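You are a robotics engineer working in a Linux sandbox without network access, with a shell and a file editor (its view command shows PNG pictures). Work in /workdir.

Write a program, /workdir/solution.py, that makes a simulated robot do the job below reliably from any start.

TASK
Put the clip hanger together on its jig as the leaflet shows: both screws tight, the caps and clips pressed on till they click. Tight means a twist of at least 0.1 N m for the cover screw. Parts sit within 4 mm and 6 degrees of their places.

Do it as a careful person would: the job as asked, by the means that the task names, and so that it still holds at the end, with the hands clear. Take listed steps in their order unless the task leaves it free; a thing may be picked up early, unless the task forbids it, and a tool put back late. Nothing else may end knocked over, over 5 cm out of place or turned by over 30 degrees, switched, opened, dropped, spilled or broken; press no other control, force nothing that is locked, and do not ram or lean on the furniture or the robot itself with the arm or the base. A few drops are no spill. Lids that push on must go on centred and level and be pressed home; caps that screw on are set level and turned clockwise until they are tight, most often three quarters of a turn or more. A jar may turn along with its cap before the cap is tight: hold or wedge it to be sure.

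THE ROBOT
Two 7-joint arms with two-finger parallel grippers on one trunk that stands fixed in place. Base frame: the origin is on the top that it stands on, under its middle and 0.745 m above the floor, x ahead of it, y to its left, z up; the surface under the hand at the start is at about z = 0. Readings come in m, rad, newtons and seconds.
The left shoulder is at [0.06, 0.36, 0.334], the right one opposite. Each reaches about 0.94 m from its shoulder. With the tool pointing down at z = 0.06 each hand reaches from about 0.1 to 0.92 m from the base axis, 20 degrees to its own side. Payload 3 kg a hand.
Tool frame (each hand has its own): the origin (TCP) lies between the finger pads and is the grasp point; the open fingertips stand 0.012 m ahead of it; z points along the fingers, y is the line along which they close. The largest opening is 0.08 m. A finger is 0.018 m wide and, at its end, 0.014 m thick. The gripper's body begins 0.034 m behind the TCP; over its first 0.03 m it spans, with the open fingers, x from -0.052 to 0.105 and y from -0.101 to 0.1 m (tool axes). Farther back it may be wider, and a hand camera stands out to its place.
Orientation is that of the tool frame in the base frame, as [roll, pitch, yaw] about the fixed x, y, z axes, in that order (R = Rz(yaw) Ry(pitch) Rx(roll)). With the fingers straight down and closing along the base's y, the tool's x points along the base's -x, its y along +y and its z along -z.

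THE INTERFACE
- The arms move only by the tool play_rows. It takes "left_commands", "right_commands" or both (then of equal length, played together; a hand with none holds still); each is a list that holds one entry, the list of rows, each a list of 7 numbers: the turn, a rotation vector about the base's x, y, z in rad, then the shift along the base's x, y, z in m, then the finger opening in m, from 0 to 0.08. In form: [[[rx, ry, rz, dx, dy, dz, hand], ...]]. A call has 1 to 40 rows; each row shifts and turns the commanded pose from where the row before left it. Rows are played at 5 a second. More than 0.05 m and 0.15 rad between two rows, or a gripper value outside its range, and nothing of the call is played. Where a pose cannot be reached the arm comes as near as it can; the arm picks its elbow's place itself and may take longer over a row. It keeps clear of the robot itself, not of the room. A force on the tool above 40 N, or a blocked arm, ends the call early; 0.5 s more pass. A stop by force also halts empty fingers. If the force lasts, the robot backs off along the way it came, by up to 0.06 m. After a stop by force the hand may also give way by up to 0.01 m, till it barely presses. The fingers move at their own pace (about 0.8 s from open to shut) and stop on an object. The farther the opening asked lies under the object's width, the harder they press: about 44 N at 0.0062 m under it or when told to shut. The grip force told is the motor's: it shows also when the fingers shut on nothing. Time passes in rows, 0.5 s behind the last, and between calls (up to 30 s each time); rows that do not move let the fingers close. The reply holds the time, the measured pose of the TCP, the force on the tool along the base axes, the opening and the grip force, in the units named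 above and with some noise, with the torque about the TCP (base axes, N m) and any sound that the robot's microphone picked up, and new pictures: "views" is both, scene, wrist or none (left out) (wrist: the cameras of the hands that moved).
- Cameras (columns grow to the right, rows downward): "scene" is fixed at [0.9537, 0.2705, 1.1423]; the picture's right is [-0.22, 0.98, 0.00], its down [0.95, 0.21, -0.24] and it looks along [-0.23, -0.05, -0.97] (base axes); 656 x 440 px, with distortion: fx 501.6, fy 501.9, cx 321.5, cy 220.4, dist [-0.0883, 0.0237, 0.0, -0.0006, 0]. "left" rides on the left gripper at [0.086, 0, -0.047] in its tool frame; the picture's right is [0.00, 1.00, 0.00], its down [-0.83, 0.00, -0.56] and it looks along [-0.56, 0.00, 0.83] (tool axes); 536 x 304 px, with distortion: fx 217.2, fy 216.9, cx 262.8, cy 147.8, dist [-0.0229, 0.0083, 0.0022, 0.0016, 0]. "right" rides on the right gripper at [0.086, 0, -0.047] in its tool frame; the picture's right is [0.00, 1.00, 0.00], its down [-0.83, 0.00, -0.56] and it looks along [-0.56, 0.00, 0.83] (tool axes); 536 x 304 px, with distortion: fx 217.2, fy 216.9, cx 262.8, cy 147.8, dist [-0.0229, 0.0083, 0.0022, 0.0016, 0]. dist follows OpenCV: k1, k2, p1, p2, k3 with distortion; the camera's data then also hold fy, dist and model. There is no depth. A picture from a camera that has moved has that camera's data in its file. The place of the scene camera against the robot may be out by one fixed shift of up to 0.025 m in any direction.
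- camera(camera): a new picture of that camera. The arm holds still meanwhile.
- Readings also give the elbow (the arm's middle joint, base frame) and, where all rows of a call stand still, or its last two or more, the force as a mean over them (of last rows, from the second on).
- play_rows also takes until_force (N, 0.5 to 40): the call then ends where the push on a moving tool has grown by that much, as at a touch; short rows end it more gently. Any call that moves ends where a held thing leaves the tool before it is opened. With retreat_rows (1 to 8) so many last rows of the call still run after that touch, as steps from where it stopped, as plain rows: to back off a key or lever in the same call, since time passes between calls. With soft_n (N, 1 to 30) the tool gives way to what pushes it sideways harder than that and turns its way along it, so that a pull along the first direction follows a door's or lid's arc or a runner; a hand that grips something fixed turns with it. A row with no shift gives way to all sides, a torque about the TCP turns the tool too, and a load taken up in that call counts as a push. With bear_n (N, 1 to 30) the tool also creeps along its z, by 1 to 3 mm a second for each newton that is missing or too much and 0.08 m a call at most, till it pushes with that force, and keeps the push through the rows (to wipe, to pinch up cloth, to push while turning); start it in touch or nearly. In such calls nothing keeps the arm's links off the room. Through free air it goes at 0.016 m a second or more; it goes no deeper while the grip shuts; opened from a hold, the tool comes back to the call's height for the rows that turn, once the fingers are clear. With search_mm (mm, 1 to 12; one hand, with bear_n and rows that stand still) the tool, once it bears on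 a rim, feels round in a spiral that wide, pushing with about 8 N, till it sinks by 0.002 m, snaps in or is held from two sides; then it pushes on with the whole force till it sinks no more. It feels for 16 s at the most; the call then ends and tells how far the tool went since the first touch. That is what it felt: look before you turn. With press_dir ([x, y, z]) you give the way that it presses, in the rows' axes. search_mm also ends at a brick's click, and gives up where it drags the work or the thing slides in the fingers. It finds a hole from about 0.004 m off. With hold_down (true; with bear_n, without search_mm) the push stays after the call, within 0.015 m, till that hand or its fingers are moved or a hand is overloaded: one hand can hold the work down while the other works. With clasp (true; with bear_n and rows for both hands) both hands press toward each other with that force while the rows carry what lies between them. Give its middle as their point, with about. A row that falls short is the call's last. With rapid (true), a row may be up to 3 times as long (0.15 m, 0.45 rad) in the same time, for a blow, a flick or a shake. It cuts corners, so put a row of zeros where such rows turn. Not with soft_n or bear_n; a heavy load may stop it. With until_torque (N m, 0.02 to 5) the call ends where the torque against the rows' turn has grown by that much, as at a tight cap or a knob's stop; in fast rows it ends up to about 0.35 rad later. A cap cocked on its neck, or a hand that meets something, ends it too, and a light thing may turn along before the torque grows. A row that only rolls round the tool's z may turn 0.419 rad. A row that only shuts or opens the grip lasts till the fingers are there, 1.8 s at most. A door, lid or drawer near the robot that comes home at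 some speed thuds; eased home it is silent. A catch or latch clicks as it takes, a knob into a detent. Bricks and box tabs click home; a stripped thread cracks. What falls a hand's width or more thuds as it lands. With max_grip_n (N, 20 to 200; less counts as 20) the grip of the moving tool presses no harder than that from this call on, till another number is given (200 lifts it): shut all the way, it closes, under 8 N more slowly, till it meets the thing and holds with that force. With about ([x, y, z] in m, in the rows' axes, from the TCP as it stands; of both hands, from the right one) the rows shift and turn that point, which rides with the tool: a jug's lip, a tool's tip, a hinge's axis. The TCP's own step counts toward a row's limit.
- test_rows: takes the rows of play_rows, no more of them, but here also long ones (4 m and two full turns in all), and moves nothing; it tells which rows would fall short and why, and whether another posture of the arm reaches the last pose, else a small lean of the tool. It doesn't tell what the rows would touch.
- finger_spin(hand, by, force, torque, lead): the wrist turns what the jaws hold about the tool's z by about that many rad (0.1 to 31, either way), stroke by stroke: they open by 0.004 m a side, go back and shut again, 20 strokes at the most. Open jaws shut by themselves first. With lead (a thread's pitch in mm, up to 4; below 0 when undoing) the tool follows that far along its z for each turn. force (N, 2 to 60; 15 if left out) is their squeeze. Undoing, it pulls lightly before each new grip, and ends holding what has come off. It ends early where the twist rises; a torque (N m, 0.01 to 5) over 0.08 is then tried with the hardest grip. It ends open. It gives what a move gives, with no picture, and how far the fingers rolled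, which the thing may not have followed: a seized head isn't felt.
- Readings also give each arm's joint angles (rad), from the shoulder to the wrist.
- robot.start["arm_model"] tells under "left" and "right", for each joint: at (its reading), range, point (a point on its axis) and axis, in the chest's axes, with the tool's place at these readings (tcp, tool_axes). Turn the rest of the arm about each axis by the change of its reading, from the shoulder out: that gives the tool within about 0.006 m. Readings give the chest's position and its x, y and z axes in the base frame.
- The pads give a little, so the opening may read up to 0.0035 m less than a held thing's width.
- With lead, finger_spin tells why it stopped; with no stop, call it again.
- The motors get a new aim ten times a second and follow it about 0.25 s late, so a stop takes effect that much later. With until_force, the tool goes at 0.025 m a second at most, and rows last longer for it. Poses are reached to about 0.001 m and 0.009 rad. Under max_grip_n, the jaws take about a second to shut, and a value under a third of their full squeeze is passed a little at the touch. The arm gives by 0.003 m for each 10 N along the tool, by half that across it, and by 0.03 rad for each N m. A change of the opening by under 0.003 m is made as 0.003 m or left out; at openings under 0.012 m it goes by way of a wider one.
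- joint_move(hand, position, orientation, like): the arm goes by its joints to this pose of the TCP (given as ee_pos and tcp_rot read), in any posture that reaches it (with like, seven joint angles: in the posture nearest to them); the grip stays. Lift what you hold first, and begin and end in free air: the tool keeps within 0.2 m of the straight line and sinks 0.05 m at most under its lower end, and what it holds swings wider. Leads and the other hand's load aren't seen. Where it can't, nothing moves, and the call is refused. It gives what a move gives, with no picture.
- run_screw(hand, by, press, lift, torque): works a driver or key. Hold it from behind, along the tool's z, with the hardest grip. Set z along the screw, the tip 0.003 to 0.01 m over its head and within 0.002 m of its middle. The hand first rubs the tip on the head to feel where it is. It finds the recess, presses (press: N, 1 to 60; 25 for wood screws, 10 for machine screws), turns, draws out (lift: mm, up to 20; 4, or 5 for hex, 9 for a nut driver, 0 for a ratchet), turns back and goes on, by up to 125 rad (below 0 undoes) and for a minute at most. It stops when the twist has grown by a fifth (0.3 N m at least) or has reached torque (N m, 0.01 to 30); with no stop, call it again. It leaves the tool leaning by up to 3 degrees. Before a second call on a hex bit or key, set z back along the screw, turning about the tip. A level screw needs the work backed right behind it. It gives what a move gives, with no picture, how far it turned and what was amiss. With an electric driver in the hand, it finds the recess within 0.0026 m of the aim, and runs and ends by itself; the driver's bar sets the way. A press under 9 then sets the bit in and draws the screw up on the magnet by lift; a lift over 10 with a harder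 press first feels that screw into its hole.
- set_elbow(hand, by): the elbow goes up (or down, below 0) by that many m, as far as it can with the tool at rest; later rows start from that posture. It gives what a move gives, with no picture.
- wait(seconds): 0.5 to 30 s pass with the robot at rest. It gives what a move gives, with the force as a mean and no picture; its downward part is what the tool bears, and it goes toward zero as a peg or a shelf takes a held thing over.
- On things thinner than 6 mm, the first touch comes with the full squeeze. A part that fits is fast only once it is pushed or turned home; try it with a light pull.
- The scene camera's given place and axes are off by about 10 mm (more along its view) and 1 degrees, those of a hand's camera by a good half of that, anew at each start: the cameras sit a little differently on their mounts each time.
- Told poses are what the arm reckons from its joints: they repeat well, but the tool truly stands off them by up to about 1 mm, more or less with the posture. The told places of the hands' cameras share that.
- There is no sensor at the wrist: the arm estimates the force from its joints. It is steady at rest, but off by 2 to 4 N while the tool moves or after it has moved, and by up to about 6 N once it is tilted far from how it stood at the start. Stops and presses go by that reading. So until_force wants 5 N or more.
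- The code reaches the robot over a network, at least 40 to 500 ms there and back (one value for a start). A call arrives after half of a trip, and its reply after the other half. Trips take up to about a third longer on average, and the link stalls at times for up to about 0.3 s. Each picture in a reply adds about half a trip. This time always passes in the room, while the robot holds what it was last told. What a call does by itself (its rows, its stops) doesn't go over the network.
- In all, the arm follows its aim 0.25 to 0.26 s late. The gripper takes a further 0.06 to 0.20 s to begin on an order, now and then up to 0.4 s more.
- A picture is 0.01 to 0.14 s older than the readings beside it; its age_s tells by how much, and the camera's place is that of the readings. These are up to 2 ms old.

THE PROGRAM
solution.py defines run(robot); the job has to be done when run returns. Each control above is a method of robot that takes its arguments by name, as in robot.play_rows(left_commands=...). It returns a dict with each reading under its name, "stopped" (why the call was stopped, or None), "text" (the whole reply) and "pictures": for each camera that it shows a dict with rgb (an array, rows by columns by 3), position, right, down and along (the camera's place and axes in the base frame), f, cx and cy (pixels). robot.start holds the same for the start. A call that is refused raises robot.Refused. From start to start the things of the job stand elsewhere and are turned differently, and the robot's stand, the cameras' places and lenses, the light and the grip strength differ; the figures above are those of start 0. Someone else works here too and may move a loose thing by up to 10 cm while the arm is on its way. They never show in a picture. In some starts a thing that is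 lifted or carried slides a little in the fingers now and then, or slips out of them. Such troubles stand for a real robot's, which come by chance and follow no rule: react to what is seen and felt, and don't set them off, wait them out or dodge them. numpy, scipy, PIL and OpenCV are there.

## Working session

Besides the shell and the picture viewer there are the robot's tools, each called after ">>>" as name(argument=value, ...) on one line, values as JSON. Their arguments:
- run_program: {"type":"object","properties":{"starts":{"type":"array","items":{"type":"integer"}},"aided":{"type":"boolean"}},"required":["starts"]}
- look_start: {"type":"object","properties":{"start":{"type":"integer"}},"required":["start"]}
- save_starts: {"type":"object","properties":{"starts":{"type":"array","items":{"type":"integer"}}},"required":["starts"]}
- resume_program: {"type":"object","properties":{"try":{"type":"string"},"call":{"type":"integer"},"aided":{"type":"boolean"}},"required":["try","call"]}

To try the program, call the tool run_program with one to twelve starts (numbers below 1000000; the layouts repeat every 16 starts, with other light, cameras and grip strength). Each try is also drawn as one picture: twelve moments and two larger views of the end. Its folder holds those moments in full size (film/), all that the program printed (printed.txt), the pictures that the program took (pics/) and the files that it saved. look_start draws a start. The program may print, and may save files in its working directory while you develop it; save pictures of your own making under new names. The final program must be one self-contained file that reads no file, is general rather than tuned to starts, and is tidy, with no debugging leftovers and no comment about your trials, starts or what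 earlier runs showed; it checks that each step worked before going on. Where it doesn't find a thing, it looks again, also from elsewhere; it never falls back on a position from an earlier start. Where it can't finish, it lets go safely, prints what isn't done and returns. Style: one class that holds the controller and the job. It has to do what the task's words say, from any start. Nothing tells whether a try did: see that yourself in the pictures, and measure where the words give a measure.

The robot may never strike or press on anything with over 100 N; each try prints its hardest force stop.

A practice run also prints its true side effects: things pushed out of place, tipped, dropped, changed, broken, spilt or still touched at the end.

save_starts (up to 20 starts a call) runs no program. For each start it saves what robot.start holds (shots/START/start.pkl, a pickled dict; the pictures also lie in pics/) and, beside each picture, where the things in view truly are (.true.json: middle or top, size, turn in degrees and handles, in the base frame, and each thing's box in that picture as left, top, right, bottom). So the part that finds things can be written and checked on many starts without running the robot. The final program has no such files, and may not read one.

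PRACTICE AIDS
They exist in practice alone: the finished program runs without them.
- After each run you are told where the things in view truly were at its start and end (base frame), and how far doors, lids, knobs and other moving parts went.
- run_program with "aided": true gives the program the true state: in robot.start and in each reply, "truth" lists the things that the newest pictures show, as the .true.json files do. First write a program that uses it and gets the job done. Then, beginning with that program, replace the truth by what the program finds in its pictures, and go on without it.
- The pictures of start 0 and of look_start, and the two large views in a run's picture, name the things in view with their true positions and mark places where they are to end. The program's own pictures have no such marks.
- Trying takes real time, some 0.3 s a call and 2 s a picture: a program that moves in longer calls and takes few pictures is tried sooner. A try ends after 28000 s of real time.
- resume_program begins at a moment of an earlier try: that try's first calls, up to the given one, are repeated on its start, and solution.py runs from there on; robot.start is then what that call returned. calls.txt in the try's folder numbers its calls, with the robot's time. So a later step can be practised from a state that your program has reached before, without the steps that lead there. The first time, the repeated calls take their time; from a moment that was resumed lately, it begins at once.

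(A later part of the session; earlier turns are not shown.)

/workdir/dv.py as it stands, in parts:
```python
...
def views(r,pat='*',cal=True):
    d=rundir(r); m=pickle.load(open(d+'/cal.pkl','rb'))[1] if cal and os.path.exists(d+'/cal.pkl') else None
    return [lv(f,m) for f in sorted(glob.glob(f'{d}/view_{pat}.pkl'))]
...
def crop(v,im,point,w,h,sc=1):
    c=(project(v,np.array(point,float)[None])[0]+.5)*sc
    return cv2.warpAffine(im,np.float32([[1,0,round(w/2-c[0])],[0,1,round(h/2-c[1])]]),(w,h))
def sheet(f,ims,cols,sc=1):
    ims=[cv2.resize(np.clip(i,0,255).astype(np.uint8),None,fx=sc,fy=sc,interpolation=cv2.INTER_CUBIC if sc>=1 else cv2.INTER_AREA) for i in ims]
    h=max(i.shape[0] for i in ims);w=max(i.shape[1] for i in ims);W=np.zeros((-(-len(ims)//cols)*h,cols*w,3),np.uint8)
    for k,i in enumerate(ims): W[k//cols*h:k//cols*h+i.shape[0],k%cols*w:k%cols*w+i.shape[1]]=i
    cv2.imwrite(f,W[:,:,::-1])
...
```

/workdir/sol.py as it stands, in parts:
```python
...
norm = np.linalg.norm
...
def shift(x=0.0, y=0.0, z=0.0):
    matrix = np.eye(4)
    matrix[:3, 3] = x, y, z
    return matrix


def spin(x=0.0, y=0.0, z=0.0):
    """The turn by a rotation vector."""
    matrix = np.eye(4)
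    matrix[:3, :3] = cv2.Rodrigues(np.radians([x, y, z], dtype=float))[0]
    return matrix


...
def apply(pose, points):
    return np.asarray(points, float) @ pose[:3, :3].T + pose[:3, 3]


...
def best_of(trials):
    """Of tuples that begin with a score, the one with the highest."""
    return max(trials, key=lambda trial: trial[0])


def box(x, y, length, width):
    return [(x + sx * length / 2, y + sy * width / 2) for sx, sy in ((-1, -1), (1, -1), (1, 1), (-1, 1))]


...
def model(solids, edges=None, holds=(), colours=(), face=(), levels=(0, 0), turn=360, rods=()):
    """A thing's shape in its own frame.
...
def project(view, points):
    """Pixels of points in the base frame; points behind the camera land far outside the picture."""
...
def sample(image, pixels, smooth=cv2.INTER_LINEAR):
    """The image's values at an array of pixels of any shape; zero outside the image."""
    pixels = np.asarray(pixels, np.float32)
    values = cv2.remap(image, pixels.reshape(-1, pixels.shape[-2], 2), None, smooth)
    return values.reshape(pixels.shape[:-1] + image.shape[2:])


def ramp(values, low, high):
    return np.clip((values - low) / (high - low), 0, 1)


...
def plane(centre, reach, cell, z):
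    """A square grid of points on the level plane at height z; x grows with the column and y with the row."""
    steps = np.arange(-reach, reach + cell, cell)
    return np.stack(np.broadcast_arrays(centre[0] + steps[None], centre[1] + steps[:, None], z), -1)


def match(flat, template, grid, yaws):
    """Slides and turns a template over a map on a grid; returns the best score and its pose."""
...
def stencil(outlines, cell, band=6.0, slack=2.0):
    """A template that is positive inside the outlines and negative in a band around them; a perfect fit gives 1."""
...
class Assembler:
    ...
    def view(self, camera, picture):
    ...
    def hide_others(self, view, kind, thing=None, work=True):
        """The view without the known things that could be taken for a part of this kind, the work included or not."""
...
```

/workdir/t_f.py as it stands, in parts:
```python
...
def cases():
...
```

```bash
cd /workdir && cat src/i_fit.py src/j_job.py
```

```text
    # ------------------------------------------------------------ fitting parts

    def work(self):
        return [self.jig] + [thing for thing in self.things if thing.fitted]

    def part(self, kind):
        return next(thing for thing in self.work() if thing.kind == kind)

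    def layer(self, view, thing, heights):
        """What fit needs to find those edges of a thing that nothing hides."""
        edges = carried(thing.pose, thing.model.edges)
        rays = unit(view.pose[:3, 3] - edges[:, :3])
        starts = edges[:, :3] + edges[:, 3:6] * 0.7 + (0, 0, 1.5)
        points = starts[:, None] + rays[:, None] * np.arange(0, 70, 1.5)[:, None]
        free = np.all(self.height_at(heights, points) < points[..., 2], axis=1)
        return view, view.rgb @ TINTS.get(thing.kind, RED), thing.model.edges[free]

    def locate(self, view, things):
        """The move that takes these things from where they are noted to where the view shows them."""
        heights = self.heights(self.lying())
        layers = [(view, image, carried(inv(self.jig.pose) @ thing.pose, edges)) for thing in things
                  if thing.model.edges is not None for _, image, edges in [self.layer(view, thing, heights)] if len(edges)]
        pose, share = fit(layers, self.jig.pose, (2, 2, 1, 0.3, 0.3, 0.5), (4, 2.5, 1.5))
        return pose @ inv(self.jig.pose)

    def measure_held(self, hand, view):
        """Notes how a long part lies in the hand, in which it may have slid down and tipped."""
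        held = self.held[hand]
        layers = [(view, image, carried(held.pose, edges))
                  for _, image, edges in layers_of(view, held.thing.kind, view.hand @ held.pose)]
        trials = [(0.55, held.pose)]
        for slides in ([(0, 0)], [(z, pitch) for z in (-2, -5, -8) for pitch in (-4, 0, 4)]):
            for z, pitch in slides:
                for reaches in ((4, 2, 1.5), (7, 4, 2, 1.5)):
                    pose, share = fit(layers, view.hand @ shift(z=z) @ spin(y=pitch), (2, 1, 1.5, 0.5, 3, 1), reaches)
                    slide = norm(gap(np.eye(4), inv(view.hand) @ pose) / (1, 1, 4, 1, 2, 1))
                    pose = inv(view.hand) @ pose @ held.pose
                    if slide < 6 and apply(pose, held.thing.model.skin)[:, 2].max() > -TIP:
                        trials.append((share - 0.03 * slide, pose))
            if best_of(trials)[0] > 0.65:
                break
        _, held.pose = best_of(trials)
        held.thing.pose = view.hand @ held.pose

    def aim_at(self, hand, seat):
        """The hand's pose that puts its part on the seat, by a picture that shows both."""
        view = self.snap(hand)
        if self.held[hand].thing.model.size > 100:
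            self.measure_held(hand, view)
        seen = self.locate(masked(view, [self.held[hand].thing], 2), self.work()) @ seat
        return frame(*seen[:2, 3], seat[2, 3], yaw_of(seen)) @ inv(self.held[hand].pose)

    def settle(self, hand, goal):
        """Comes down to the goal, always from the same side because the joints stick, and makes good what is amiss."""
        out = unit(np.r_[goal[:2, 3] - self.shoulder(hand)[:2], 0])
        aside = np.r_[-3 * out[1], 3 * out[0], 10, 1.5 * out[:2], 2]
        target = goal
        for _ in range(2):
            self.play(hand, self.line(hand, self.aim[hand], nudge(target, aside))
                      + [nudge(target, share * aside) for share in (1, 0.6, 0.3, 0.1, 0, 0)])
            error = gap(self.hand(hand), goal)
            if norm(error[:2]) < 0.45 and norm(error[3:5]) < 0.4 and abs(error[5]) < 0.25:
                break
            target = nudge(self.aim[hand], error)

    def lower(self, hand, goal, beyond, force=7.0):
        """Goes straight down till it touches; returns how far the hand then is above the goal."""
        drop = self.hand(hand)[2, 3] - goal[2, 3] + beyond
        touched = self.move(hand, shift(z=-drop) @ self.aim[hand], 1.2, until_force=force)
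        height = self.hand(hand)[2, 3] - goal[2, 3]
        if touched:
            self.ease(hand)
        return height

    def feel(self, hand, goal, reach=3.0, force=10.0):
        """Feels round for the way down; returns how far the hand then is above the goal."""
        self.play(hand, [self.aim[hand]] * 2, bear_n=force, search_mm=reach, press_dir=[0, 0, -1])
        self.aim[hand] = self.hand(hand)
        return self.hand(hand)[2, 3] - goal[2, 3]

    def insert(self, hand, seat, depth):
        """Lowers the held part onto its seat, whose guides it meets that far above; returns whether it is there."""
        for _ in range(3):
            if not self.carry(hand, shift(z=depth + 25) @ seat @ inv(self.held[hand].pose)):
                return False
            goal = self.aim_at(hand, seat)
            self.move(hand, shift(z=depth + 6) @ goal)
            goal = self.aim_at(hand, seat)
            self.settle(hand, shift(z=depth + 3) @ goal)
            height = self.lower(hand, goal, 4)
            for _ in range(2):
                if height > 2 and not self.clicked:
                    height = self.feel(hand, goal)
            held = self.held[hand]
            astray = drift(apply(held.pose, held.thing.model.skin), self.hand(hand), goal)
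            if self.clicked or height < max(depth / 3, 2.5) and astray < 6:
                return True
            self.move(hand, shift(z=depth + 6) @ goal, 5)
        return False

    def press(self, hand, slant):
        """Pushes down ever harder, and toward the hook by the share slant of that, till it clicks."""
        rest, start, total = self.force(hand) * (1, 1, 0), self.hand(hand), np.zeros(3)
        for _ in range(24):
            force = self.force(hand) - rest
            step = np.r_[(force[:2] + slant * max(force[2], 0) * self.jig.pose[:2, 1]) / 8, -1.2]
            if self.clicked or norm(self.force(hand)) > 37:
                break
            if self.play(hand, [shift(*step) @ self.aim[hand]] * 2):
                return self.ease(hand)
            total += step
        self.move(hand, shift(*-total) @ shift(z=gap(start, self.hand(hand))[2]) @ self.aim[hand], 3)
        self.aim[hand] = self.hand(hand)

    def review(self, hand, point):
        """Looks at this point of the work and notes where its parts lie now; returns the view."""
        x, y, z = apply(inv(self.jig.pose), point)
        view, = self.look_on_jig(hand, x / 2, y / 2, 170, z=z)
        view.pose = inv(self.locate(view, [self.jig])) @ view.pose
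        heights = self.heights(self.lying())
        for thing in self.work()[1:]:
            if thing.model.edges is not None:
                layer = self.layer(view, thing, heights)
                if len(layer[2]) > max(len(thing.model.edges) / 3, 12):
                    thing.pose, _ = fit([layer], thing.pose, LEVEL, (4, 2.5, 1.5))
        return view

    def check(self, hand, thing, seat):
        """Looks whether the part lies on its seat."""
        thing.pose, thing.fitted = seat, True
        view = self.review(hand, apply(seat, thing.model.middle))
        pose, share = fit([self.layer(view, thing, self.heights(self.lying()))], thing.pose, LEVEL, (4, 2.5, 1.5))
        thing.fitted = share > (0.4 if thing.kind == "bar" else 0.55) and drift(thing.model.skin, pose, seat) < 4.5
        return thing.fitted

    def touch(self, hand, point, opening):
        """Lowers the fingertips onto what stands up to 10 mm above the point; returns how high that is."""
        goal = frame(*point, self.bearing(hand, shift(*point))) @ shift(z=TIP)
        self.park(OTHER[hand])
        self.travel(hand, shift(z=22) @ goal, opening)
        self.settle(hand, shift(z=13) @ goal)
        return self.lower(hand, goal, 3, 6)

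    def straddle(self, hand, top, opening=20):
        """Takes the closed fingers from the top of a screw's head, at this height, to its two sides."""
        self.move(hand, shift(z=3) @ self.aim[hand])
        self.set_fingers(hand, opening)
        self.move(hand, shift(z=top + TIP - 3.2 - self.aim[hand][2, 3]) @ self.aim[hand], 2)

    def lift_off(self, hand):
        self.set_fingers(hand, 20)
        self.move(hand, shift(z=12) @ self.aim[hand], 6)

    def pluck(self, hand, thing, top):
        """Lifts out a screw that has not found its thread."""
        self.straddle(hand, top - 3, 28)
        self.set_fingers(hand, 0)
        if self.width(hand) > 3:
            self.note_held(hand, thing, shift(z=-TIP - 9) @ LYING)

    def run_down(self, hand, thing, seat):
        """Turns the screw that is set in its hole till its head is on the cover; returns whether it is."""
        self.let_go(hand, 6)
        point = (*seat[:2, 3], self.part("cover").pose[2, 3] + 5)
        thing.pose, thing.fitted = seat, True
        cover = self.touch(hand, point, 22)
        self.lift_off(hand)
        heads = [np.inf] * 2
        while True:
            head = self.touch(hand, point, 0) - cover
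            if cover > 2.5 or not 4.5 < head < min(9.65, heads[-2] - 0.7):
                break
            heads.append(head)
            self.straddle(hand, point[2] + cover + head)
            self.call("finger_spin", hand=hand, by=min(2 * np.pi * (head - 3.5), 19), force=20, torque=0.08, lead=1)
            self.aim[hand] = self.hand(hand)
            self.lift_off(hand)
            self.unwind(hand)
        if cover < 2.5 and 5 <= head < 8 and len(heads) > 2:
            raise RuntimeError("a screw does not run down")
        if 8 <= head < 14:
            self.pluck(hand, thing, point[2] + cover + head)
        self.move(hand, shift(z=15) @ self.aim[hand], 6)
        thing.fitted = cover < 2.5 and 3 < head < 5
        thing.pose = shift(*point) @ (shift(z=-11) if thing.fitted else LYING)
        return thing.fitted

    def tighten(self, hand, screw):
        """Turns a screw that is run down, with the hardest grip, till it has twice resisted from the start of a stroke."""
        point, firm = apply(screw.pose, (0, 0, 11)), 0
        for _ in range(3):
            self.straddle(hand, point[2] + self.touch(hand, point, 0))
            start = self.aim[hand]
            for _ in range(4):
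                self.move(hand, start @ spin(z=50))
                self.set_fingers(hand, 0)
                gripped = abs(self.width(hand) - 10) < 2.5
                if gripped:
                    firm += "torque" in str(self.move(hand, start @ spin(z=15), until_torque=0.13))
                    self.move(hand, start @ spin(z=-60), until_torque=0.35)
                self.set_fingers(hand, 20)
                if firm >= 2 or not gripped:
                    break
            self.lift_off(hand)
            if firm >= 2:
                return
        raise RuntimeError("a screw did not get tight")

    def leave(self, hand, thing, seat):
        """Lets go of a part that only has to lie on its seat; returns whether it does."""
        self.let_go(hand, 6)
        return self.check(hand, thing, seat)

    def press_top(self, hand, kind, pose):
        """Presses with the closed fingertips on a cap or a clip that lies so."""
        self.touch(hand, apply(pose, (0, 1, 14) if kind == "clip" else (0, 0, 15.5)), 0)
        self.press(hand, 0.15 * (kind == "clip"))
        self.move(hand, shift(z=20) @ self.aim[hand], 6)

    def snap_on(self, hand, thing, seat):
        """Presses the held part on, with the fingertips if the grip won't do; returns whether it clicked home."""
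        with suppress(InterruptedError):
            self.press(hand, 0.3 * (thing.kind == "clip"))
            self.let_go(hand, 6)
        if not self.clicked and self.check(hand, thing, seat):
            self.press_top(hand, thing.kind, seat)
        if self.clicked:
            self.check(hand, thing, shift(z=-2) @ seat)
        thing.fitted = self.clicked
        return thing.fitted

    def is_home(self, cap):
        """Presses on a cap once more; returns whether nothing clicked or popped."""
        self.heard = ""
        self.press_top(self.nearest(cap.pose), "cap", cap.pose)
        return not self.heard

    # ------------------------------------------------------------ the job

    def studs(self):
        """Where the studs of the hanger's arms stand, by the side that they are on."""
        return {side: apply(self.part(kind).pose, (side * STUD[0], STUD[1], 14))
                for side, kind in ((1, "right arm"), (-1, "left arm"))}

    def place_of(self, kind, side):
        """The pose in which a part comes to rest on the work, before it is screwed or pressed home."""
        if kind == "yoke":
            return self.jig.pose @ shift(z=PLATE_TOP)
        if kind == "cap":
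            return shift(*self.studs()[side][:2], 44)
        if kind == "clip":
            return level(self.part("bar").pose) @ shift(side * 85, -27, 2)
        if kind == "bar":
            right, left = self.studs().values()
            return frame(*(right + left) / 2, np.degrees(np.arctan2(*(right - left)[1::-1])))
        yoke, facing = self.part("yoke").pose, yaw_of(self.jig.pose)
        middle = frame(*yoke[:2, 3], 0, facing + wrap(2 * (yaw_of(yoke) - facing)) / 2)
        return middle @ {"cover": shift(z=30), "screw": shift(side * 24, 0, 29.2)}.get(kind, shift(z=16))

    def fit_part(self, kind, side, depth):
        """Takes a part, fits it and makes sure that it sits; if not, takes it again."""
        finish = {"screw": self.run_down, "cap": self.snap_on, "clip": self.snap_on}.get(kind, self.leave)
        for _ in range(7):
            place = self.place_of(kind, side)
            seats = [place @ spin(z=yaw) for yaw in range(0, 360, max(MODELS[kind].turn, 30))]
            with suppress(InterruptedError):
                hand, seat = self.take(kind, seats)
                thing, self.heard = self.held[hand].thing, ""
                if self.insert(hand, seat, depth) and finish(hand, thing, seat):
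                    return
                if self.held[hand]:
                    self.ferry(hand, seats)
        raise RuntimeError(f"the {kind} could not be fitted")

    def tighten_screws(self):
        for screw in self.work():
            if screw.kind == "screw":
                self.tighten(self.nearest(screw.pose), screw)
        self.review(self.nearest(self.jig.pose), apply(self.jig.pose, (0, -60, 30)))

    def secure_caps(self):
        caps = [thing for thing in self.work() if thing.kind == "cap"]
        if not any(all([self.is_home(cap) for cap in caps]) for _ in range(4)):
            raise RuntimeError("a cap does not stay on")

    def withdraw(self):
        """Lays down whatever is still held and takes both hands away from the work."""
        for hand in HANDS:
            with suppress(InterruptedError, RuntimeError):
                if self.held[hand]:
                    self.ferry(hand, [self.jig.pose])
            with suppress(InterruptedError):
                if self.held[hand]:
                    self.lower(hand, shift(z=-self.hand(hand)[2, 3]) @ self.hand(hand), 0)
                    self.let_go(hand)
            self.park(hand)

    def assemble(self):
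        """Goes through the leaflet's steps; a part is given by its kind, its side and the depth of its guides."""
        steps = [("yoke", self.fit_part, "yoke", 0, 5),
                 ("hook", self.fit_part, "hook", 0, 12),
                 ("right arm", self.fit_part, "right arm", 1, 19),
                 ("left arm", self.fit_part, "left arm", -1, 19),
                 ("cover", self.fit_part, "cover", 0, 5),
                 ("right screw", self.fit_part, "screw", 1, 6),
                 ("left screw", self.fit_part, "screw", -1, 6),
                 ("tightening the screws", self.tighten_screws),
                 ("bar", self.fit_part, "bar", 0, 19),
                 ("right cap", self.fit_part, "cap", 1, 5),
                 ("left cap", self.fit_part, "cap", -1, 5),
                 ("pressing the caps home", self.secure_caps),
                 ("right clip", self.fit_part, "clip", 1, 10),
                 ("left clip", self.fit_part, "clip", -1, 10),
                 ("checking the caps", self.secure_caps)]
        try:
            self.prepare()
            while steps:
                _, step, *arguments = steps[0]
                step(*arguments)
                steps.pop(0)
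        except (RuntimeError, self.robot.Refused) as error:
            print(f"Stopped: {error}. Not done: {', '.join(name for name, *_ in steps)}.")
        else:
            print("The clip hanger is put together.")
        self.withdraw()


def run(robot):
    Assembler(robot).assemble()
```

```bash
cd /workdir && cat t_f.py x_t.py dv.py; cat x_dev.py
```

```text
exec(open('dv.py').read())
def cases():
    for r in ['74_304','74_305','74_307','74_308','74_310','74_311']:
        for kind in('cap','clip'):
            for i in(0,1):
                vs=views(r,f'*-{kind}{i}',cal=False)
                if len(vs)<5: continue
                a=rebuild(r,vs[0],f'{kind}{i}'); c=ground(vs[0],[vs[0].matrix[:2,2]],12)[0]
                th=min(a.loose(kind),key=lambda t:norm(t.pose[:2,3]-c[:2]))
                tr=min((x for v in vs for x in true_things(v.truth) if x[0]==kind),key=lambda x:norm(x[2]-c))
                yield r,kind,a,th,vs,tr
if sys.argv[0]=='t_f.py':
  ims=[]
  for r,kind,a,th,vs,tr in cases():
    m=apply(th.pose,th.model.middle); th.pose=frame(*th.pose[:2,3],12*(tr[2][2]>15),0 if kind=='cap' else yaw_of(th.pose))
    p=a.seek(vs[:1],kind,m,60,th); s=[a.measure(th,q,vs[:1])[0] for q in(p,th.pose) if q is not None]
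    sc,q=spot([a.hide_others(vs[1],kind,th)],kind,m,200,th.pose[2,3])
    print(r,kind,'near',p is not None,np.round(s,2),'far %.2f'%sc,(apply(q,th.model.middle)-tr[2]).round())
    if len(ims)<45:
      for v in vs[:1]+vs[2:]:
        k=norm(tr[2]-v.pose[:3,3])/(95 if kind=='clip' else 30)
        if r<'74_307': ims.append(label(crop(v,cv2.resize(v.raw,None,fx=k,fy=k,interpolation=cv2.INTER_CUBIC),tr[2],180,180,k),r+' y%d'%tr[3]['yaw']))
  sheet('v/a.png',ims,8,1)
trace('ferry')
def run(robot):
    a=Assembler(robot); a.prepare(); a.done=['prep','yoke','hook','rightarm','leftarm','cover']
    seats=[a.jig.pose@shift(0,-60,30)]
    for kind in('cap','clip'):
        model=MODELS[kind]; every=model.holds
        for i,thing in enumerate(a.loose(kind)):
            model.holds=righting(np.eye(4),np.eye(4),5,ROUND,16) if kind=='cap' else righting(shift(y=10),shift(y=10),4,[0,180],61.5)
            try:
                plan=a.plan(thing,seats)
                if not plan: print('no plan',kind); model.holds=every; continue
                hand=plan.hand; views=a.inspect(hand,thing); plan=a.plan(thing,seats,[hand])
                ok=plan and a.pick(hand,thing,plan.hold,views); model.holds=every
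                if not ok: print('no pick',kind); continue
                a.ferry(hand,seats)
            except InterruptedError: print('slip'); model.holds=every
            save(a,f'{kind}{i}'); _tag[0]=f'-{kind}{i}'
            m=apply(thing.pose,thing.model.middle); b=a.bearing(hand,thing.pose)
            a.look(hand,m,NEAR[kind],b,0 if kind=='clip' else 20); a.look(hand,m,280,b)
            for turn in(-100,20,140): a.look(hand,m,120,b+turn*a.side(hand),0)
            _tag[0]=''
            tr=min((x for x in true_things(a.reply['truth']) if x[0]==kind),key=lambda x:norm(x[2]-m),default=None)
            print(kind,m.round(),tr and (tr[2].round(),tr[3]['tilt'],tr[3]['yaw']))
            if tr: thing.pose=shift(*(tr[2]-m)[:2])@thing.pose
    save(a,'end')
import pickle,glob,sys,time,os
exec(open('/workdir/sol.py').read())
exec('import pickle as _pk\ndef P'+open('/workdir/harness.py').read().split('def P',1)[1].split('_s=spot')[0])
def rundir(r):
    r=str(r)
    if '_' in r: a,b=r.split('_'); return glob.glob(f'/workdir/runs/{int(a):03d}_start{b}')[0]
    return sorted(glob.glob(f'/workdir/runs/{int(r):03d}_*'))[0]
def lv(f,mount=None):
    d=pickle.load(open(f,'rb')); v=SimpleNamespace(**d); v.raw=v.rgb; v.rgb=v.rgb.astype(np.float32); v.clear=v.clear.astype(np.float32); v.maps=colours(v.rgb,v.cast); v.name=f.split('view_')[-1][:-4]
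    if mount: v.pose=v.told@mount[v.camera]
    return v
def views(r,pat='*',cal=True):
    d=rundir(r); m=pickle.load(open(d+'/cal.pkl','rb'))[1] if cal and os.path.exists(d+'/cal.pkl') else None
    return [lv(f,m) for f in sorted(glob.glob(f'{d}/view_{pat}.pkl'))]
def seen(r): return pickle.load(open(rundir(r)+'/seen.pkl','rb'))
def jigof(r): return pickle.load(open(rundir(r)+'/cal.pkl','rb'))[0]
TH=Assembler.thing
def state(r,name):
    a=Assembler.__new__(Assembler); vars(a).update(pickle.load(open(rundir(r)+f'/state_{name}.pkl','rb'))[2])
    for t in a.things: t.model=MODELS[t.kind]; t.failures=0
    a.misses=[]; a.flipped=False
    return a
SURVEYS=['8_16','8_18','9_19','9_23','9_25','9_27','9_29']
def label(im,t): 
    im=np.ascontiguousarray(np.clip(im,0,255).astype(np.uint8)); cv2.putText(im,str(t),(3,14),0,0.45,(255,0,255),1); return im
def draw(v,kind,T,sc=1,col=(255,0,255),im=None,edges=None):
    if im is None: im=cv2.resize(v.raw,None,fx=sc,fy=sc,interpolation=cv2.INTER_CUBIC)
    for p in project(v,apply(T,((MODELS[kind].edges if MODELS[kind].edges is not None else silhouette(v,MODELS[kind],T)) if edges is None else edges)[:,:3])): cv2.circle(im,tuple(np.int32(np.clip(((p+.5)*sc-.5)*8,-1e6,1e6))),4,col,-1,cv2.LINE_AA,3)
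    return im
def crop(v,im,point,w,h,sc=1):
    c=(project(v,np.array(point,float)[None])[0]+.5)*sc
    return cv2.warpAffine(im,np.float32([[1,0,round(w/2-c[0])],[0,1,round(h/2-c[1])]]),(w,h))
def sheet(f,ims,cols,sc=1):
    ims=[cv2.resize(np.clip(i,0,255).astype(np.uint8),None,fx=sc,fy=sc,interpolation=cv2.INTER_CUBIC if sc>=1 else cv2.INTER_AREA) for i in ims]
    h=max(i.shape[0] for i in ims);w=max(i.shape[1] for i in ims);W=np.zeros((-(-len(ims)//cols)*h,cols*w,3),np.uint8)
    for k,i in enumerate(ims): W[k//cols*h:k//cols*h+i.shape[0],k%cols*w:k%cols*w+i.shape[1]]=i
    cv2.imwrite(f,W[:,:,::-1])
if __name__=='__main__' and sys.argv[0].endswith('dv.py'):
    r=sys.argv[1]; cols=int(sys.argv[2]); sc=float(sys.argv[3])
    vs=[v for q in r.split(',') for p in sys.argv[4:] for v in views(q,p)]
    sheet('/workdir/v/a.png',[label(v.raw.copy(),v.name) for v in vs],cols,sc)
def rebuild(r,v,st='prep'):
    a=state(r,st); a.things=[TH(k,T) for k,T,f in v.things]
    for t,(k,T,f) in zip(a.things,v.things): t.fitted=f
    a.jig=[t for t in a.things if t.kind=='jig'][0]; a.held=dict.fromkeys(HANDS); a.reply={'truth':v.truth}
    for h,(k,T) in v.held.items(): a.held[h]=SimpleNamespace(thing=min((t for t in a.things if t.kind==k and not t.fitted),key=lambda t:norm(t.pose[:3,3]-v.hand[:3,3])),pose=T,width=v.width)
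    return a
def at(r,call): return [v for v in (lv(f) for f in sorted(glob.glob(rundir(r)+'/view_*.pkl')) if pickle.load(open(f,'rb'))['call']==call)][0]
def L(*a): pass
import time as _time
def has(a,k,n=1): return sum(t.kind==k and t.fitted for t in a.things)>=n
for _x in('touch','run_down','snap_on','survey','ferry','tighten','is_home'): trace(_x)
_fp=Assembler.fit_part; _ts=Assembler.tighten_screws; _pr=Assembler.prepare; _times=[]
def _done(self,name):
    self.done=getattr(self,'done',[])+[name]; save(self,name); _times.append('%s %d/%d'%(name,_calls[0],self.reply['time_s']))
def _fit_part(self,kind,side,depth):
    name=kind.replace(' ','')+{0:'',1:'1',-1:'2'}[side*(' ' not in kind)]
    if name not in self.done: L('STEP',name); _fp(self,kind,side,depth); _done(self,name)
def _tighten(self):
    if 'tight' not in self.done: L('STEP tight'); _ts(self); _done(self,'tight')
_sc=Assembler.secure_caps
def _secure(self):
    self.nsec=getattr(self,'nsec',0)+1; name='secure2' if 'clip2' in self.done and self.nsec>1 else 'secure1'
    if name not in self.done and not(name=='secure1' and 'clip1' in self.done): L('STEP',name); _sc(self); _done(self,name)
Assembler.secure_caps=_secure
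def _prepare(self):
    if 'prep' not in getattr(self,'done',[]): _pr(self); _done(self,'prep')
Assembler.fit_part=_fit_part; Assembler.tighten_screws=_tighten; Assembler.prepare=_prepare
def _guard(name):
    f=getattr(Assembler,name)
    def w(self,*x,**k):
        if _calls[0]>LIMIT and not getattr(self,'over',0): self.over=1; raise RuntimeError('call limit')
        return f(self,*x,**k)
    setattr(Assembler,name,w)
LIMIT=1200; _guard('inspect'); _guard('survey')
def run(robot):
    a=restore(robot) if _STATE else Assembler(robot); t0=_time.time(); a.nsec=0; a.heard=''
    try: a.assemble()
    except Exception as e: L(_tb.format_exc()); print(_tb.format_exc()[-400:])
    L('END',' '.join(_times)); print(_times[-1:],_calls[0],'calls %.0fs real'%(_time.time()-t0))
```

```bash
cd /workdir && cat > t_g.py <<'EOF'
exec(open('dv.py').read())
vs=views('8_16','*leaf*')
print([v.name for v in vs])
sheet('v/b.png',[v.raw for v in vs[:2]],1,2)
EOF
python3 t_g.py; python3 t_f.py
```

```text
['006_leaf', '025_leaf']
74_304 cap near True [0.47 0.4 ] far 0.85 [ 2.  0. -0.]
74_304 cap near True [0.32 0.4 ] far 0.97 [ 1.  1. -0.]
74_304 clip near False [0.09] far 0.44 [93. 88. -5.]
74_304 clip near False [0.35] far 0.35 [  71. -101.   -5.]
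74_305 cap near True [0.4 0.5] far 0.85 [-0.  0. -0.]
74_305 cap near True [0.59 0.6 ] far 0.98 [ 0.  1. -0.]
74_305 clip near False [0.5] far 0.43 [  78. -107.   -5.]
74_305 clip near False [0.41] far 0.47 [173.  14.  -5.]
74_307 cap near True [0.5 0.5] far 0.98 [-0.  1. -0.]
74_307 cap near True [0.56 0.53] far 0.71 [-1.  1. -0.]
74_307 clip near False [0.19] far 0.41 [-15. 176.  -5.]
74_307 clip near False [0.04] far 0.37 [ -10. -212.   -5.]
74_308 cap near True [0.45 0.45] far 0.96 [-0.  1. -0.]
74_308 cap near True [0.37 0.46] far 0.98 [-1. -0. -0.]
74_310 cap near True [0.46 0.46] far 0.97 [ 0.  1. -0.]
74_310 cap near True [0.59 0.58] far 0.97 [ 1.  2. -0.]
74_310 clip near False [0.59] far 0.42 [ 150. -199.   -5.]
74_310 clip near False [0.36] far 0.48 [49. 70. -5.]
74_311 cap near True [0.46 0.46] far 0.95 [-0.  0. -0.]
74_311 cap near True [0.49 0.54] far 0.96 [-1.  0. -0.]
74_311 clip near False [0.44] far 0.47 [145. -68.  -5.]
```

View /workdir/v/b.png

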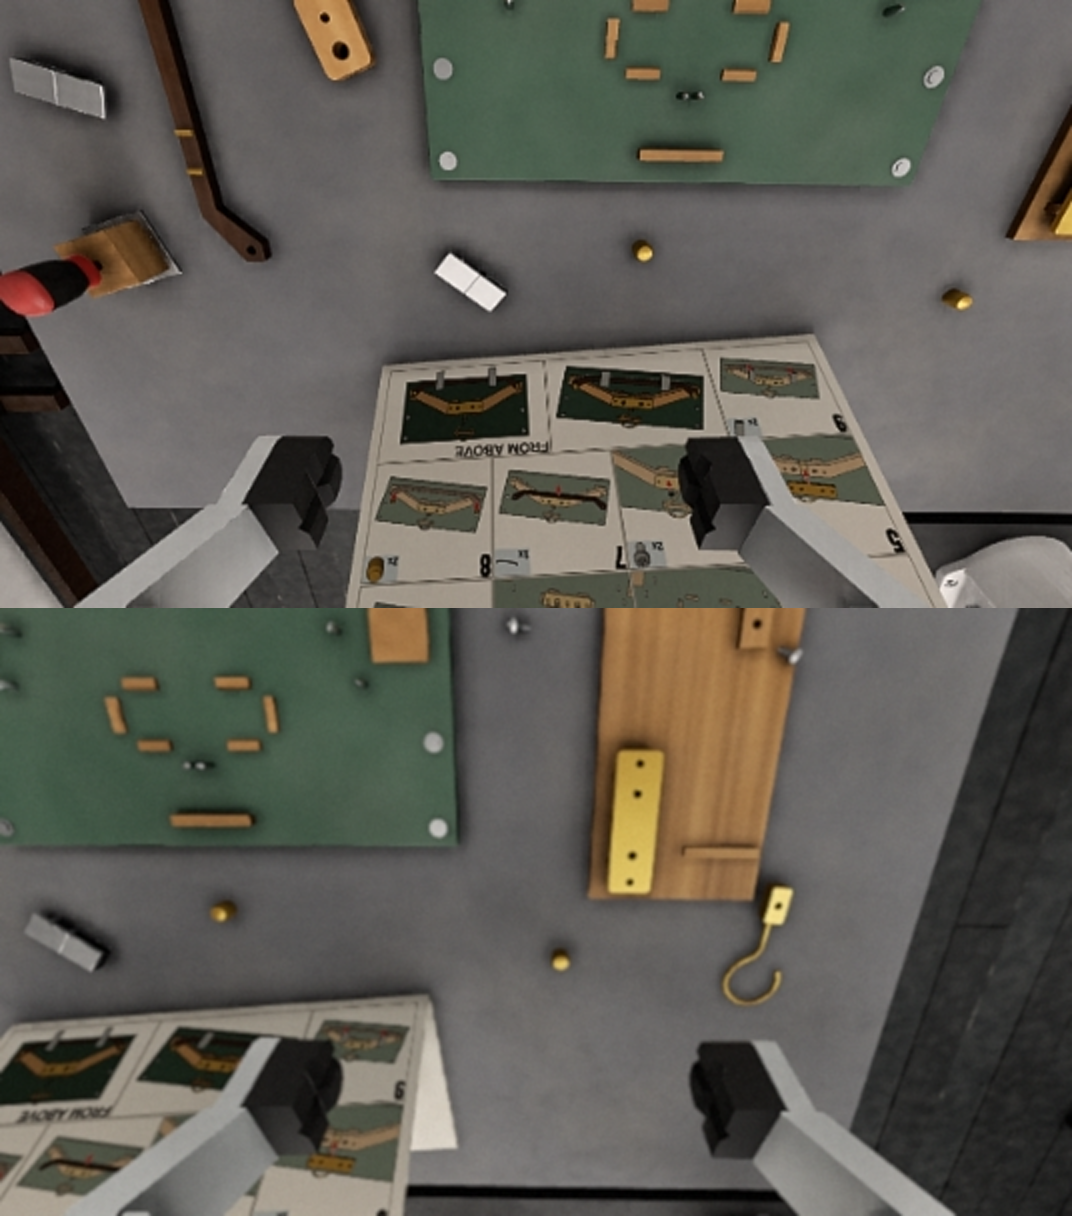

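View /workdir/v/a.png

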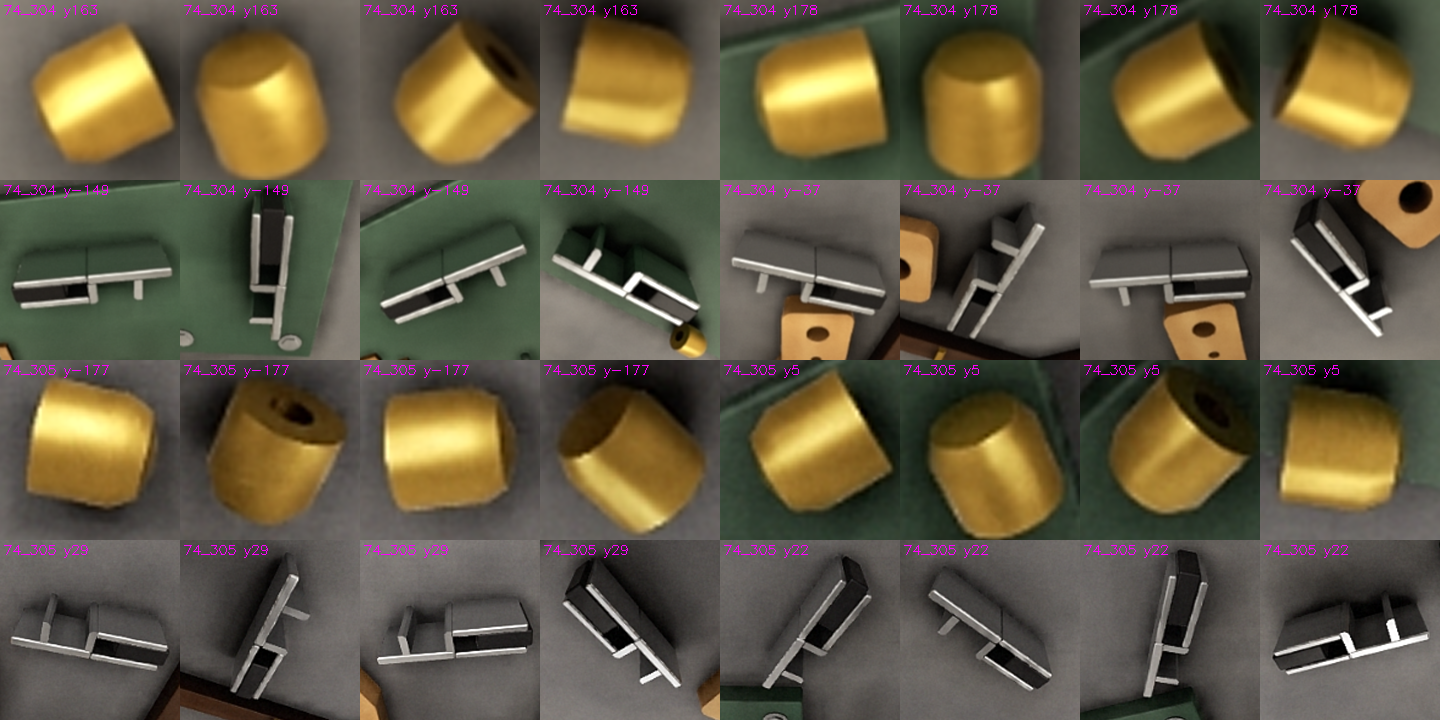

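```bash
cd /workdir && cat > t_h.py <<'EOF'
exec(open('t_f.py').read().split("if sys.argv")[0])
PROFILE=[box(-10,12.65,61.5,2.7),box(-9.8,6,2.7,11),box(7.7,6.6,2.7,10),box(-26,1.85,29.6,2.7)]
SIDES=[shift(z=12)@spin(y=90)@shift(0,10,-7), shift(z=12)@spin(y=90)@spin(z=180)@shift(0,10,-7)]
def spot_fallen_clip(view,centre,reach,floor,ret=False):
    cell=1.25
    grid=plane(centre,reach+35,cell,floor+24); pixels=project(view,grid)
    light=np.log(sample(view.rgb,pixels).min(2)+10)
    lines=cv2.morphologyEx(light,cv2.MORPH_TOPHAT,np.ones((5,5)))
    flat=np.float32(ramp(lines,0.05,0.4)*cv2.dilate(sample(view.maps['grey'],pixels),np.ones((3,3)))*(sample(view.clear,pixels)>0.99))
    trials=[]
    for rest in SIDES:
        outlines=[apply(rest,[(0,y,z) for y,z in o])[:,:2] for o in PROFILE]
        score,pose=match(2*flat,stencil(outlines,cell,3,1),grid,range(0,360,4))
        trials.append((score,pose@shift(z=floor)@rest))
    return (trials,flat) if ret else best_of(trials)
if sys.argv[0]=='t_h.py':
  ims=[]
  for r,kind,a,th,vs,tr in cases():
    if kind!='clip': continue
    m=apply(th.pose,th.model.middle); fl=12*(tr[2][2]>15); out=[]
    for i,v in enumerate(vs):
        t0=time.time(); trs,flat=spot_fallen_clip(a.hide_others(v,kind,th),m,200 if i==1 else 60,fl,True); s,p=best_of(trs)
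        out.append('%.2f/%.2f %4.1f y%4d'%(s,min(t[0] for t in trs),norm(apply(p,th.model.middle)-tr[2]),np.degrees(np.arctan2(p[1,2],p[0,2]))))
        if len(ims)<20:
            k=norm(tr[2]-v.pose[:3,3])/60; im=cv2.resize(v.raw,None,fx=k,fy=k,interpolation=cv2.INTER_CUBIC)
            for o in PROFILE: cv2.polylines(im,[np.int32(((project(v,apply(p,[(12*np.sign(p[2,0]),y,z) for y,z in o]))+.5)*k-.5)*8)],True,(255,0,255),1,cv2.LINE_AA,3)
            ims.append(crop(v,im,tr[2],280,280,k))
    print(r,' | '.join(out))
  sheet('v/a.png',ims,5,1)
EOF
time python3 t_h.py
```

```text
74_304 0.92/0.61  2.2 y 180 | 0.89/0.69  0.5 y 180 | 0.84/0.66  2.2 y 180 | 0.94/0.65  1.6 y 180 | 0.79/0.57  1.6 y 180
74_304 0.91/0.62  1.5 y 180 | 0.88/0.68  1.5 y 180 | 0.74/0.51  0.8 y 180 | 0.92/0.61  1.5 y 180 | 0.83/0.59  1.5 y 180
74_305 0.79/0.54  1.1 y   0 | 0.85/0.59  1.1 y   0 | 0.66/0.50  1.1 y   0 | 0.81/0.53  1.1 y   0 | 0.79/0.53  1.1 y   0
74_305 0.69/0.48  1.7 y-120 | 0.85/0.58  0.5 y-120 | 0.70/0.48  0.5 y-120 | 0.72/0.53  1.7 y-120 | 0.62/0.43  0.5 y-120
74_307 0.75/0.59  1.8 y -87 | 0.80/0.57  1.0 y -87 | 0.74/0.51  2.7 y -91 | 0.73/0.63  1.8 y -91 | 0.72/0.53  2.7 y -91
74_307 0.76/0.54  1.7 y 112 | 0.80/0.63  1.7 y 112 | 0.58/0.48  0.9 y 112 | 0.74/0.52  1.7 y 108 | 0.72/0.54  0.3 y 108
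74_310 0.78/0.56  0.3 y  59 | 0.85/0.58  0.3 y  59 | 0.79/0.53  0.3 y  59 | 0.74/0.51  0.3 y  59 | 0.71/0.48  1.2 y  59
74_310 0.81/0.55  2.3 y -87 | 0.86/0.60  2.3 y -87 | 0.64/0.52  2.3 y -87 | 0.77/0.58  1.2 y -87 | 0.73/0.54  2.3 y -87
74_311 0.72/0.49  1.5 y -59 | 0.82/0.58  0.9 y -59 | 0.74/0.52  1.5 y -59 | 0.73/0.48  1.5 y -59 | 0.69/0.50  0.3 y -59
real	0m31.308s
user	0m31.167s
sys	0m0.168s
```

View /workdir/v/a.png

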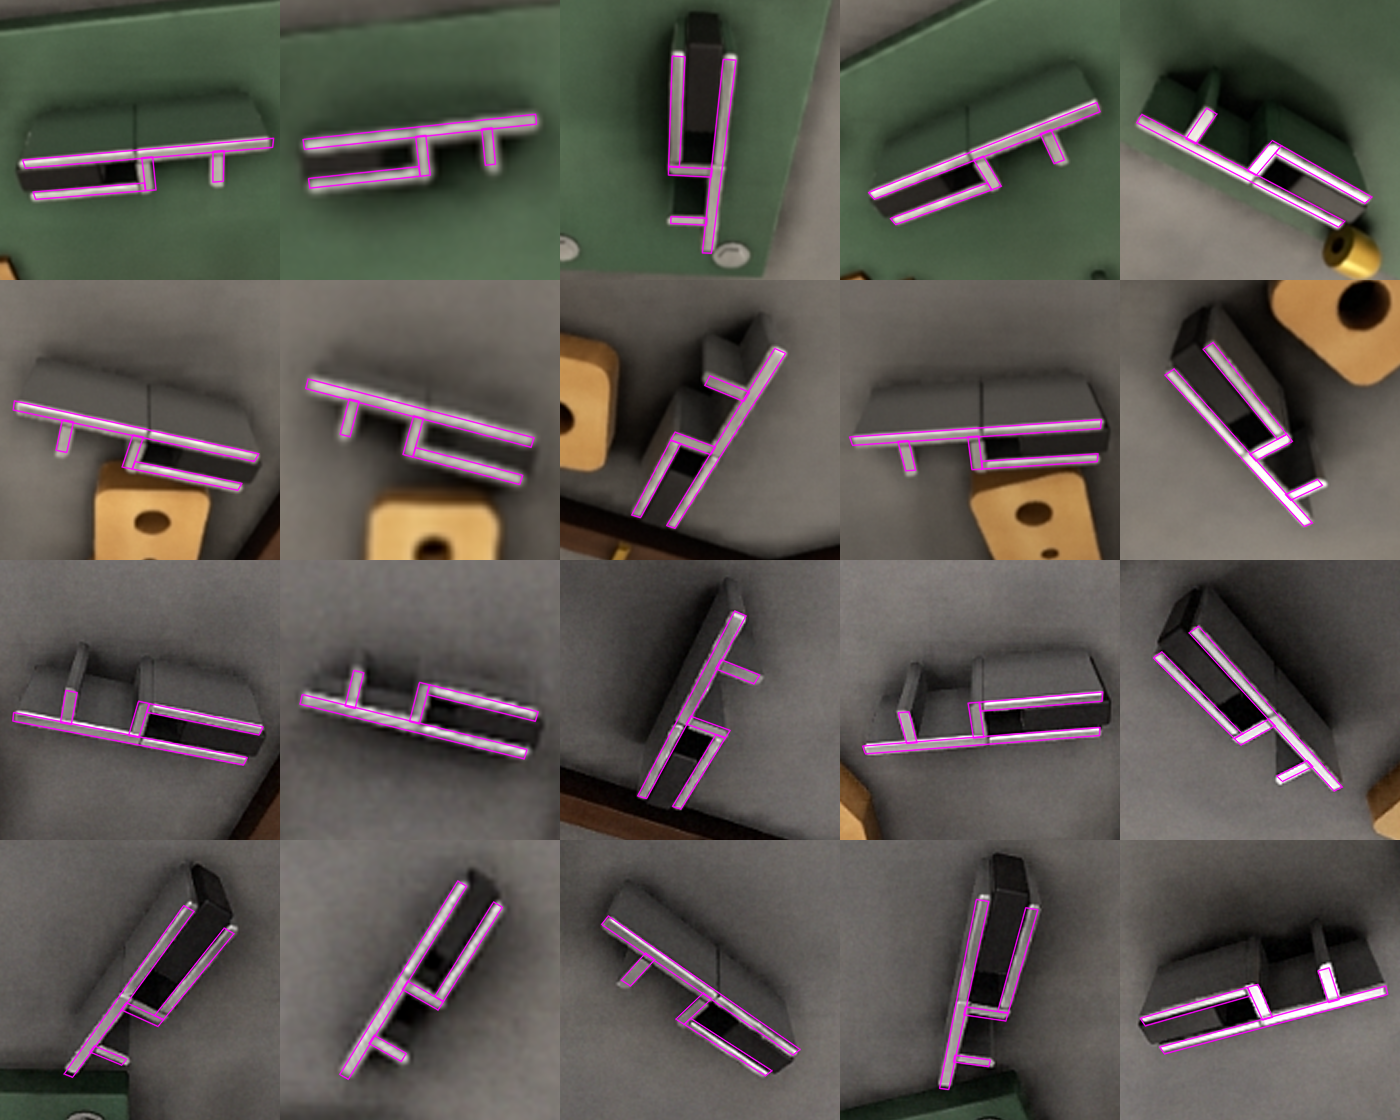

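```bash
cd /workdir && sed -n 1,200p harness.py | cut -c1-220; ls runs/071_start304 | head -20; ls runs/071_start304 | wc -l
```

```text
import pickle as _pk, base64 as _b64, zlib as _zl, sys as _sys, traceback as _tb
_n=[0]; _tag=['']; _calls=[0]; _seen={}
_view=Assembler.view
def _who():
    f=_sys._getframe(2)
    while f and f.f_code.co_name in('snap','play','move','look','look_on_jig','<listcomp>','_logged','w'): f=f.f_back
    return f.f_code.co_name.replace('_','')
def _logged(self,camera,picture):
    v=_view(self,camera,picture); _n[0]+=1
    d=dict(vars(v)); d['rgb']=picture['rgb']; d['maps']=None; d['clear']=d['clear'].astype(np.uint8); d['truth']=self.reply.get('truth'); d['time']=self.reply.get('time_s'); d['call']=_calls[0]
    d['things']=[(t.kind,t.pose.copy(),t.fitted) for t in self.things]; d['held']={h:(x.thing.kind,x.pose.copy()) for h,x in self.held.items() if x}
    _pk.dump(d,open(f'view_{_n[0]:03d}_{_who()}{_tag[0]}.pkl','wb')); v.number=_n[0]
    return v
Assembler.view=_logged
_call=Assembler.call
_log=open('log.txt','w') if 'DV' not in globals() else None
def L(*a): print(*a,file=_log,flush=True)
def _counted(self,control,**k):
    r=_call(self,control,**k); _calls[0]+=1
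    h=k.get('hand') or ('left' if 'left_commands' in k else 'right')
    o=' '.join(f'{x[:7]}={S(y)}' for x,y in k.items() if 'commands' not in x and x not in('hand','position','orientation'))
    odd={x:y for x,y in r.items() if not (control=='set_elbow' and 'out of reach' in x) and not x.startswith(('left_','right_','chest','stopped in')) and 'joints allow' not in x and x not in('text','pictures','truth','ti
    L('   #%d %.0fs %s %s %s'%(_calls[0],r['time_s'],_who(),h[0],'' if control=='play_rows' else control),o or '',P(self.hand(h)),'w%.1f'%self.width(h),'F',np.round(r[h+'_contact_force'],0),str(np.round(r[h+'_joint angle
    return r
Assembler.call=_counted
np.set_printoptions(suppress=True)
def P(T): return 'None' if T is None else '(%.1f %.1f %.1f y%.1f t%.1f)'%(*T[:3,3],yaw_of(T),tilt_of(T))
_KIND={'pinned yoke':('yoke',(0,0,11.5)),'brass hook':('hook',(0,43.5,7)),'left hanger arm':('left arm',(-96.5,-28.5,16.5)),'right hanger arm':('right arm',(96.5,-28.5,16.5)),
 'yoke cover':('cover',(0,0,2.5)),'cranked trouser bar':('bar',(0,-12.5,7.5)),'cover screw':('screw',(0,0,7.5)),'domed cap':('cap',(0,0,8)),'trouser clip':('clip',(0,-10,7)),
 'fittings board':('board',(0,0,9)),'leaflet':('leaflet',(0,96,132.5)),'stubby screwdriver':('screwdriver',None)}
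def true_things(truth):
    if isinstance(truth,dict): truth=truth['things']
    out=[]
    for t in truth or []:
        if t['name'] not in _KIND: continue
        k,c=_KIND[t['name']]; p=1000*np.array(t['centre'])
        T=frame(p[0],p[1],0) if c is None else frame(*p,t['yaw'])@shift(*-np.array(c))
        out.append((k,T,p,t))
    return out
def ERR(a,kind,pose):
    c=apply(pose,_KIND2[kind]); o=[x for x in true_things(a.reply.get('truth')) if x[0]==kind]
    if not o: return ''
    k,T,p,t=min(o,key=lambda x:norm(x[2]-c)); turn=MODELS[kind].turn
    return 'err %s yaw %.1f tilt %s'%((c-p).round(1),(yaw_of(pose)-t['yaw']+turn/2)%turn-turn/2,t['tilt'])
_KIND2={k:c or (0,0,52) for k,c in _KIND.values()}
def save(a,name):
    d={k:v for k,v in vars(a).items() if k not in('robot','reply')}; ms=[t.model for t in a.things]
    for t in a.things: t.model=None
    _pk.dump((_calls[0],_n[0],d),open(f'state_{name}.pkl','wb')); L('STATE',name,_calls[0])
    for t,m in zip(a.things,ms): t.model=m
def restore(robot):
    a=Assembler.__new__(Assembler); _calls[0],_n[0],d=_pk.loads(_zl.decompress(_b64.b64decode(_STATE))); vars(a).update(d); a.robot=robot; a.reply=robot.start
    for t in a.things: t.model=MODELS[t.kind]; t.failures=0
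    a.misses=getattr(a,'misses',[]); a.flipped=False
    return a
def trace(name,show=None,owner=None):
    f=getattr(Assembler,name)
    def w(self,*x,**k):
        r=f(self,*x,**k); L(name,*(S(y) for y in x),'->',S(r),show(self,r,*x) if show else ''); return r
    setattr(Assembler,name,w)
def S(y):
    if isinstance(y,np.ndarray): return P(y) if y.shape==(4,4) else str(y.round(1)) if y.size<8 else 'arr'
    if isinstance(y,(list,tuple)): return '['+' '.join(S(z) for z in y[:6])+']'
    if isinstance(y,SimpleNamespace): return y.kind+P(y.pose) if hasattr(y,'kind') else 'v%s'%y.number if hasattr(y,'number') else '{'+' '.join(k+'='+S(v) for k,v in vars(y).items() if k not in('grasp','grip','play','sui
    return '%.2f'%y if isinstance(y,(float,np.floating)) else str(y)
def TX(r): return ' | '.join(l for l in r['text'].split('\n') if not l.startswith(('right_','chest','left_joint','left_elbow','left_ee','left_tcp','truth')))
def TR(a,name):
    t=a.reply.get('truth') or []
    if isinstance(t,dict): t=t['things']
    return [x for x in t if x['name']==name]
_s=spot
def spot(views,kind,*x):
    r=_s(views,kind,*x); L('  spot',kind,'%.2f'%r[0],P(r[1])); return r
_f=fit
def fit(layers,pose,spread,reaches):
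    r=_f(layers,pose,spread,reaches)
    if reaches[-1]==1.5: L('  fit',_who(),[len(l[2]) for l in layers],'%.2f'%r[1],gap(np.eye(4),inv(pose)@r[0]).round(2))
    return r
trace('measure',lambda a,r,t,p,v:ERR(a,t.kind,r[1]))
for _x in('inspect','pick','find_again','put_down','lower','feel','aim_at','insert','take','seek'): trace(_x)
trace('check',lambda a,r,h,t,s:t.kind+str(gap(np.eye(4),inv(s)@t.pose).round(1)))
calls.txt
film
film.png
log.txt
pics
printed.txt
solution.py
state_bar.pkl
state_cap1.pkl
state_cap2.pkl
state_clip1.pkl
state_clip2.pkl
state_cover.pkl
state_hook.pkl
state_leftarm.pkl
state_prep.pkl
state_rightarm.pkl
state_screw1.pkl
state_screw2.pkl
state_secure1.pkl
128
```

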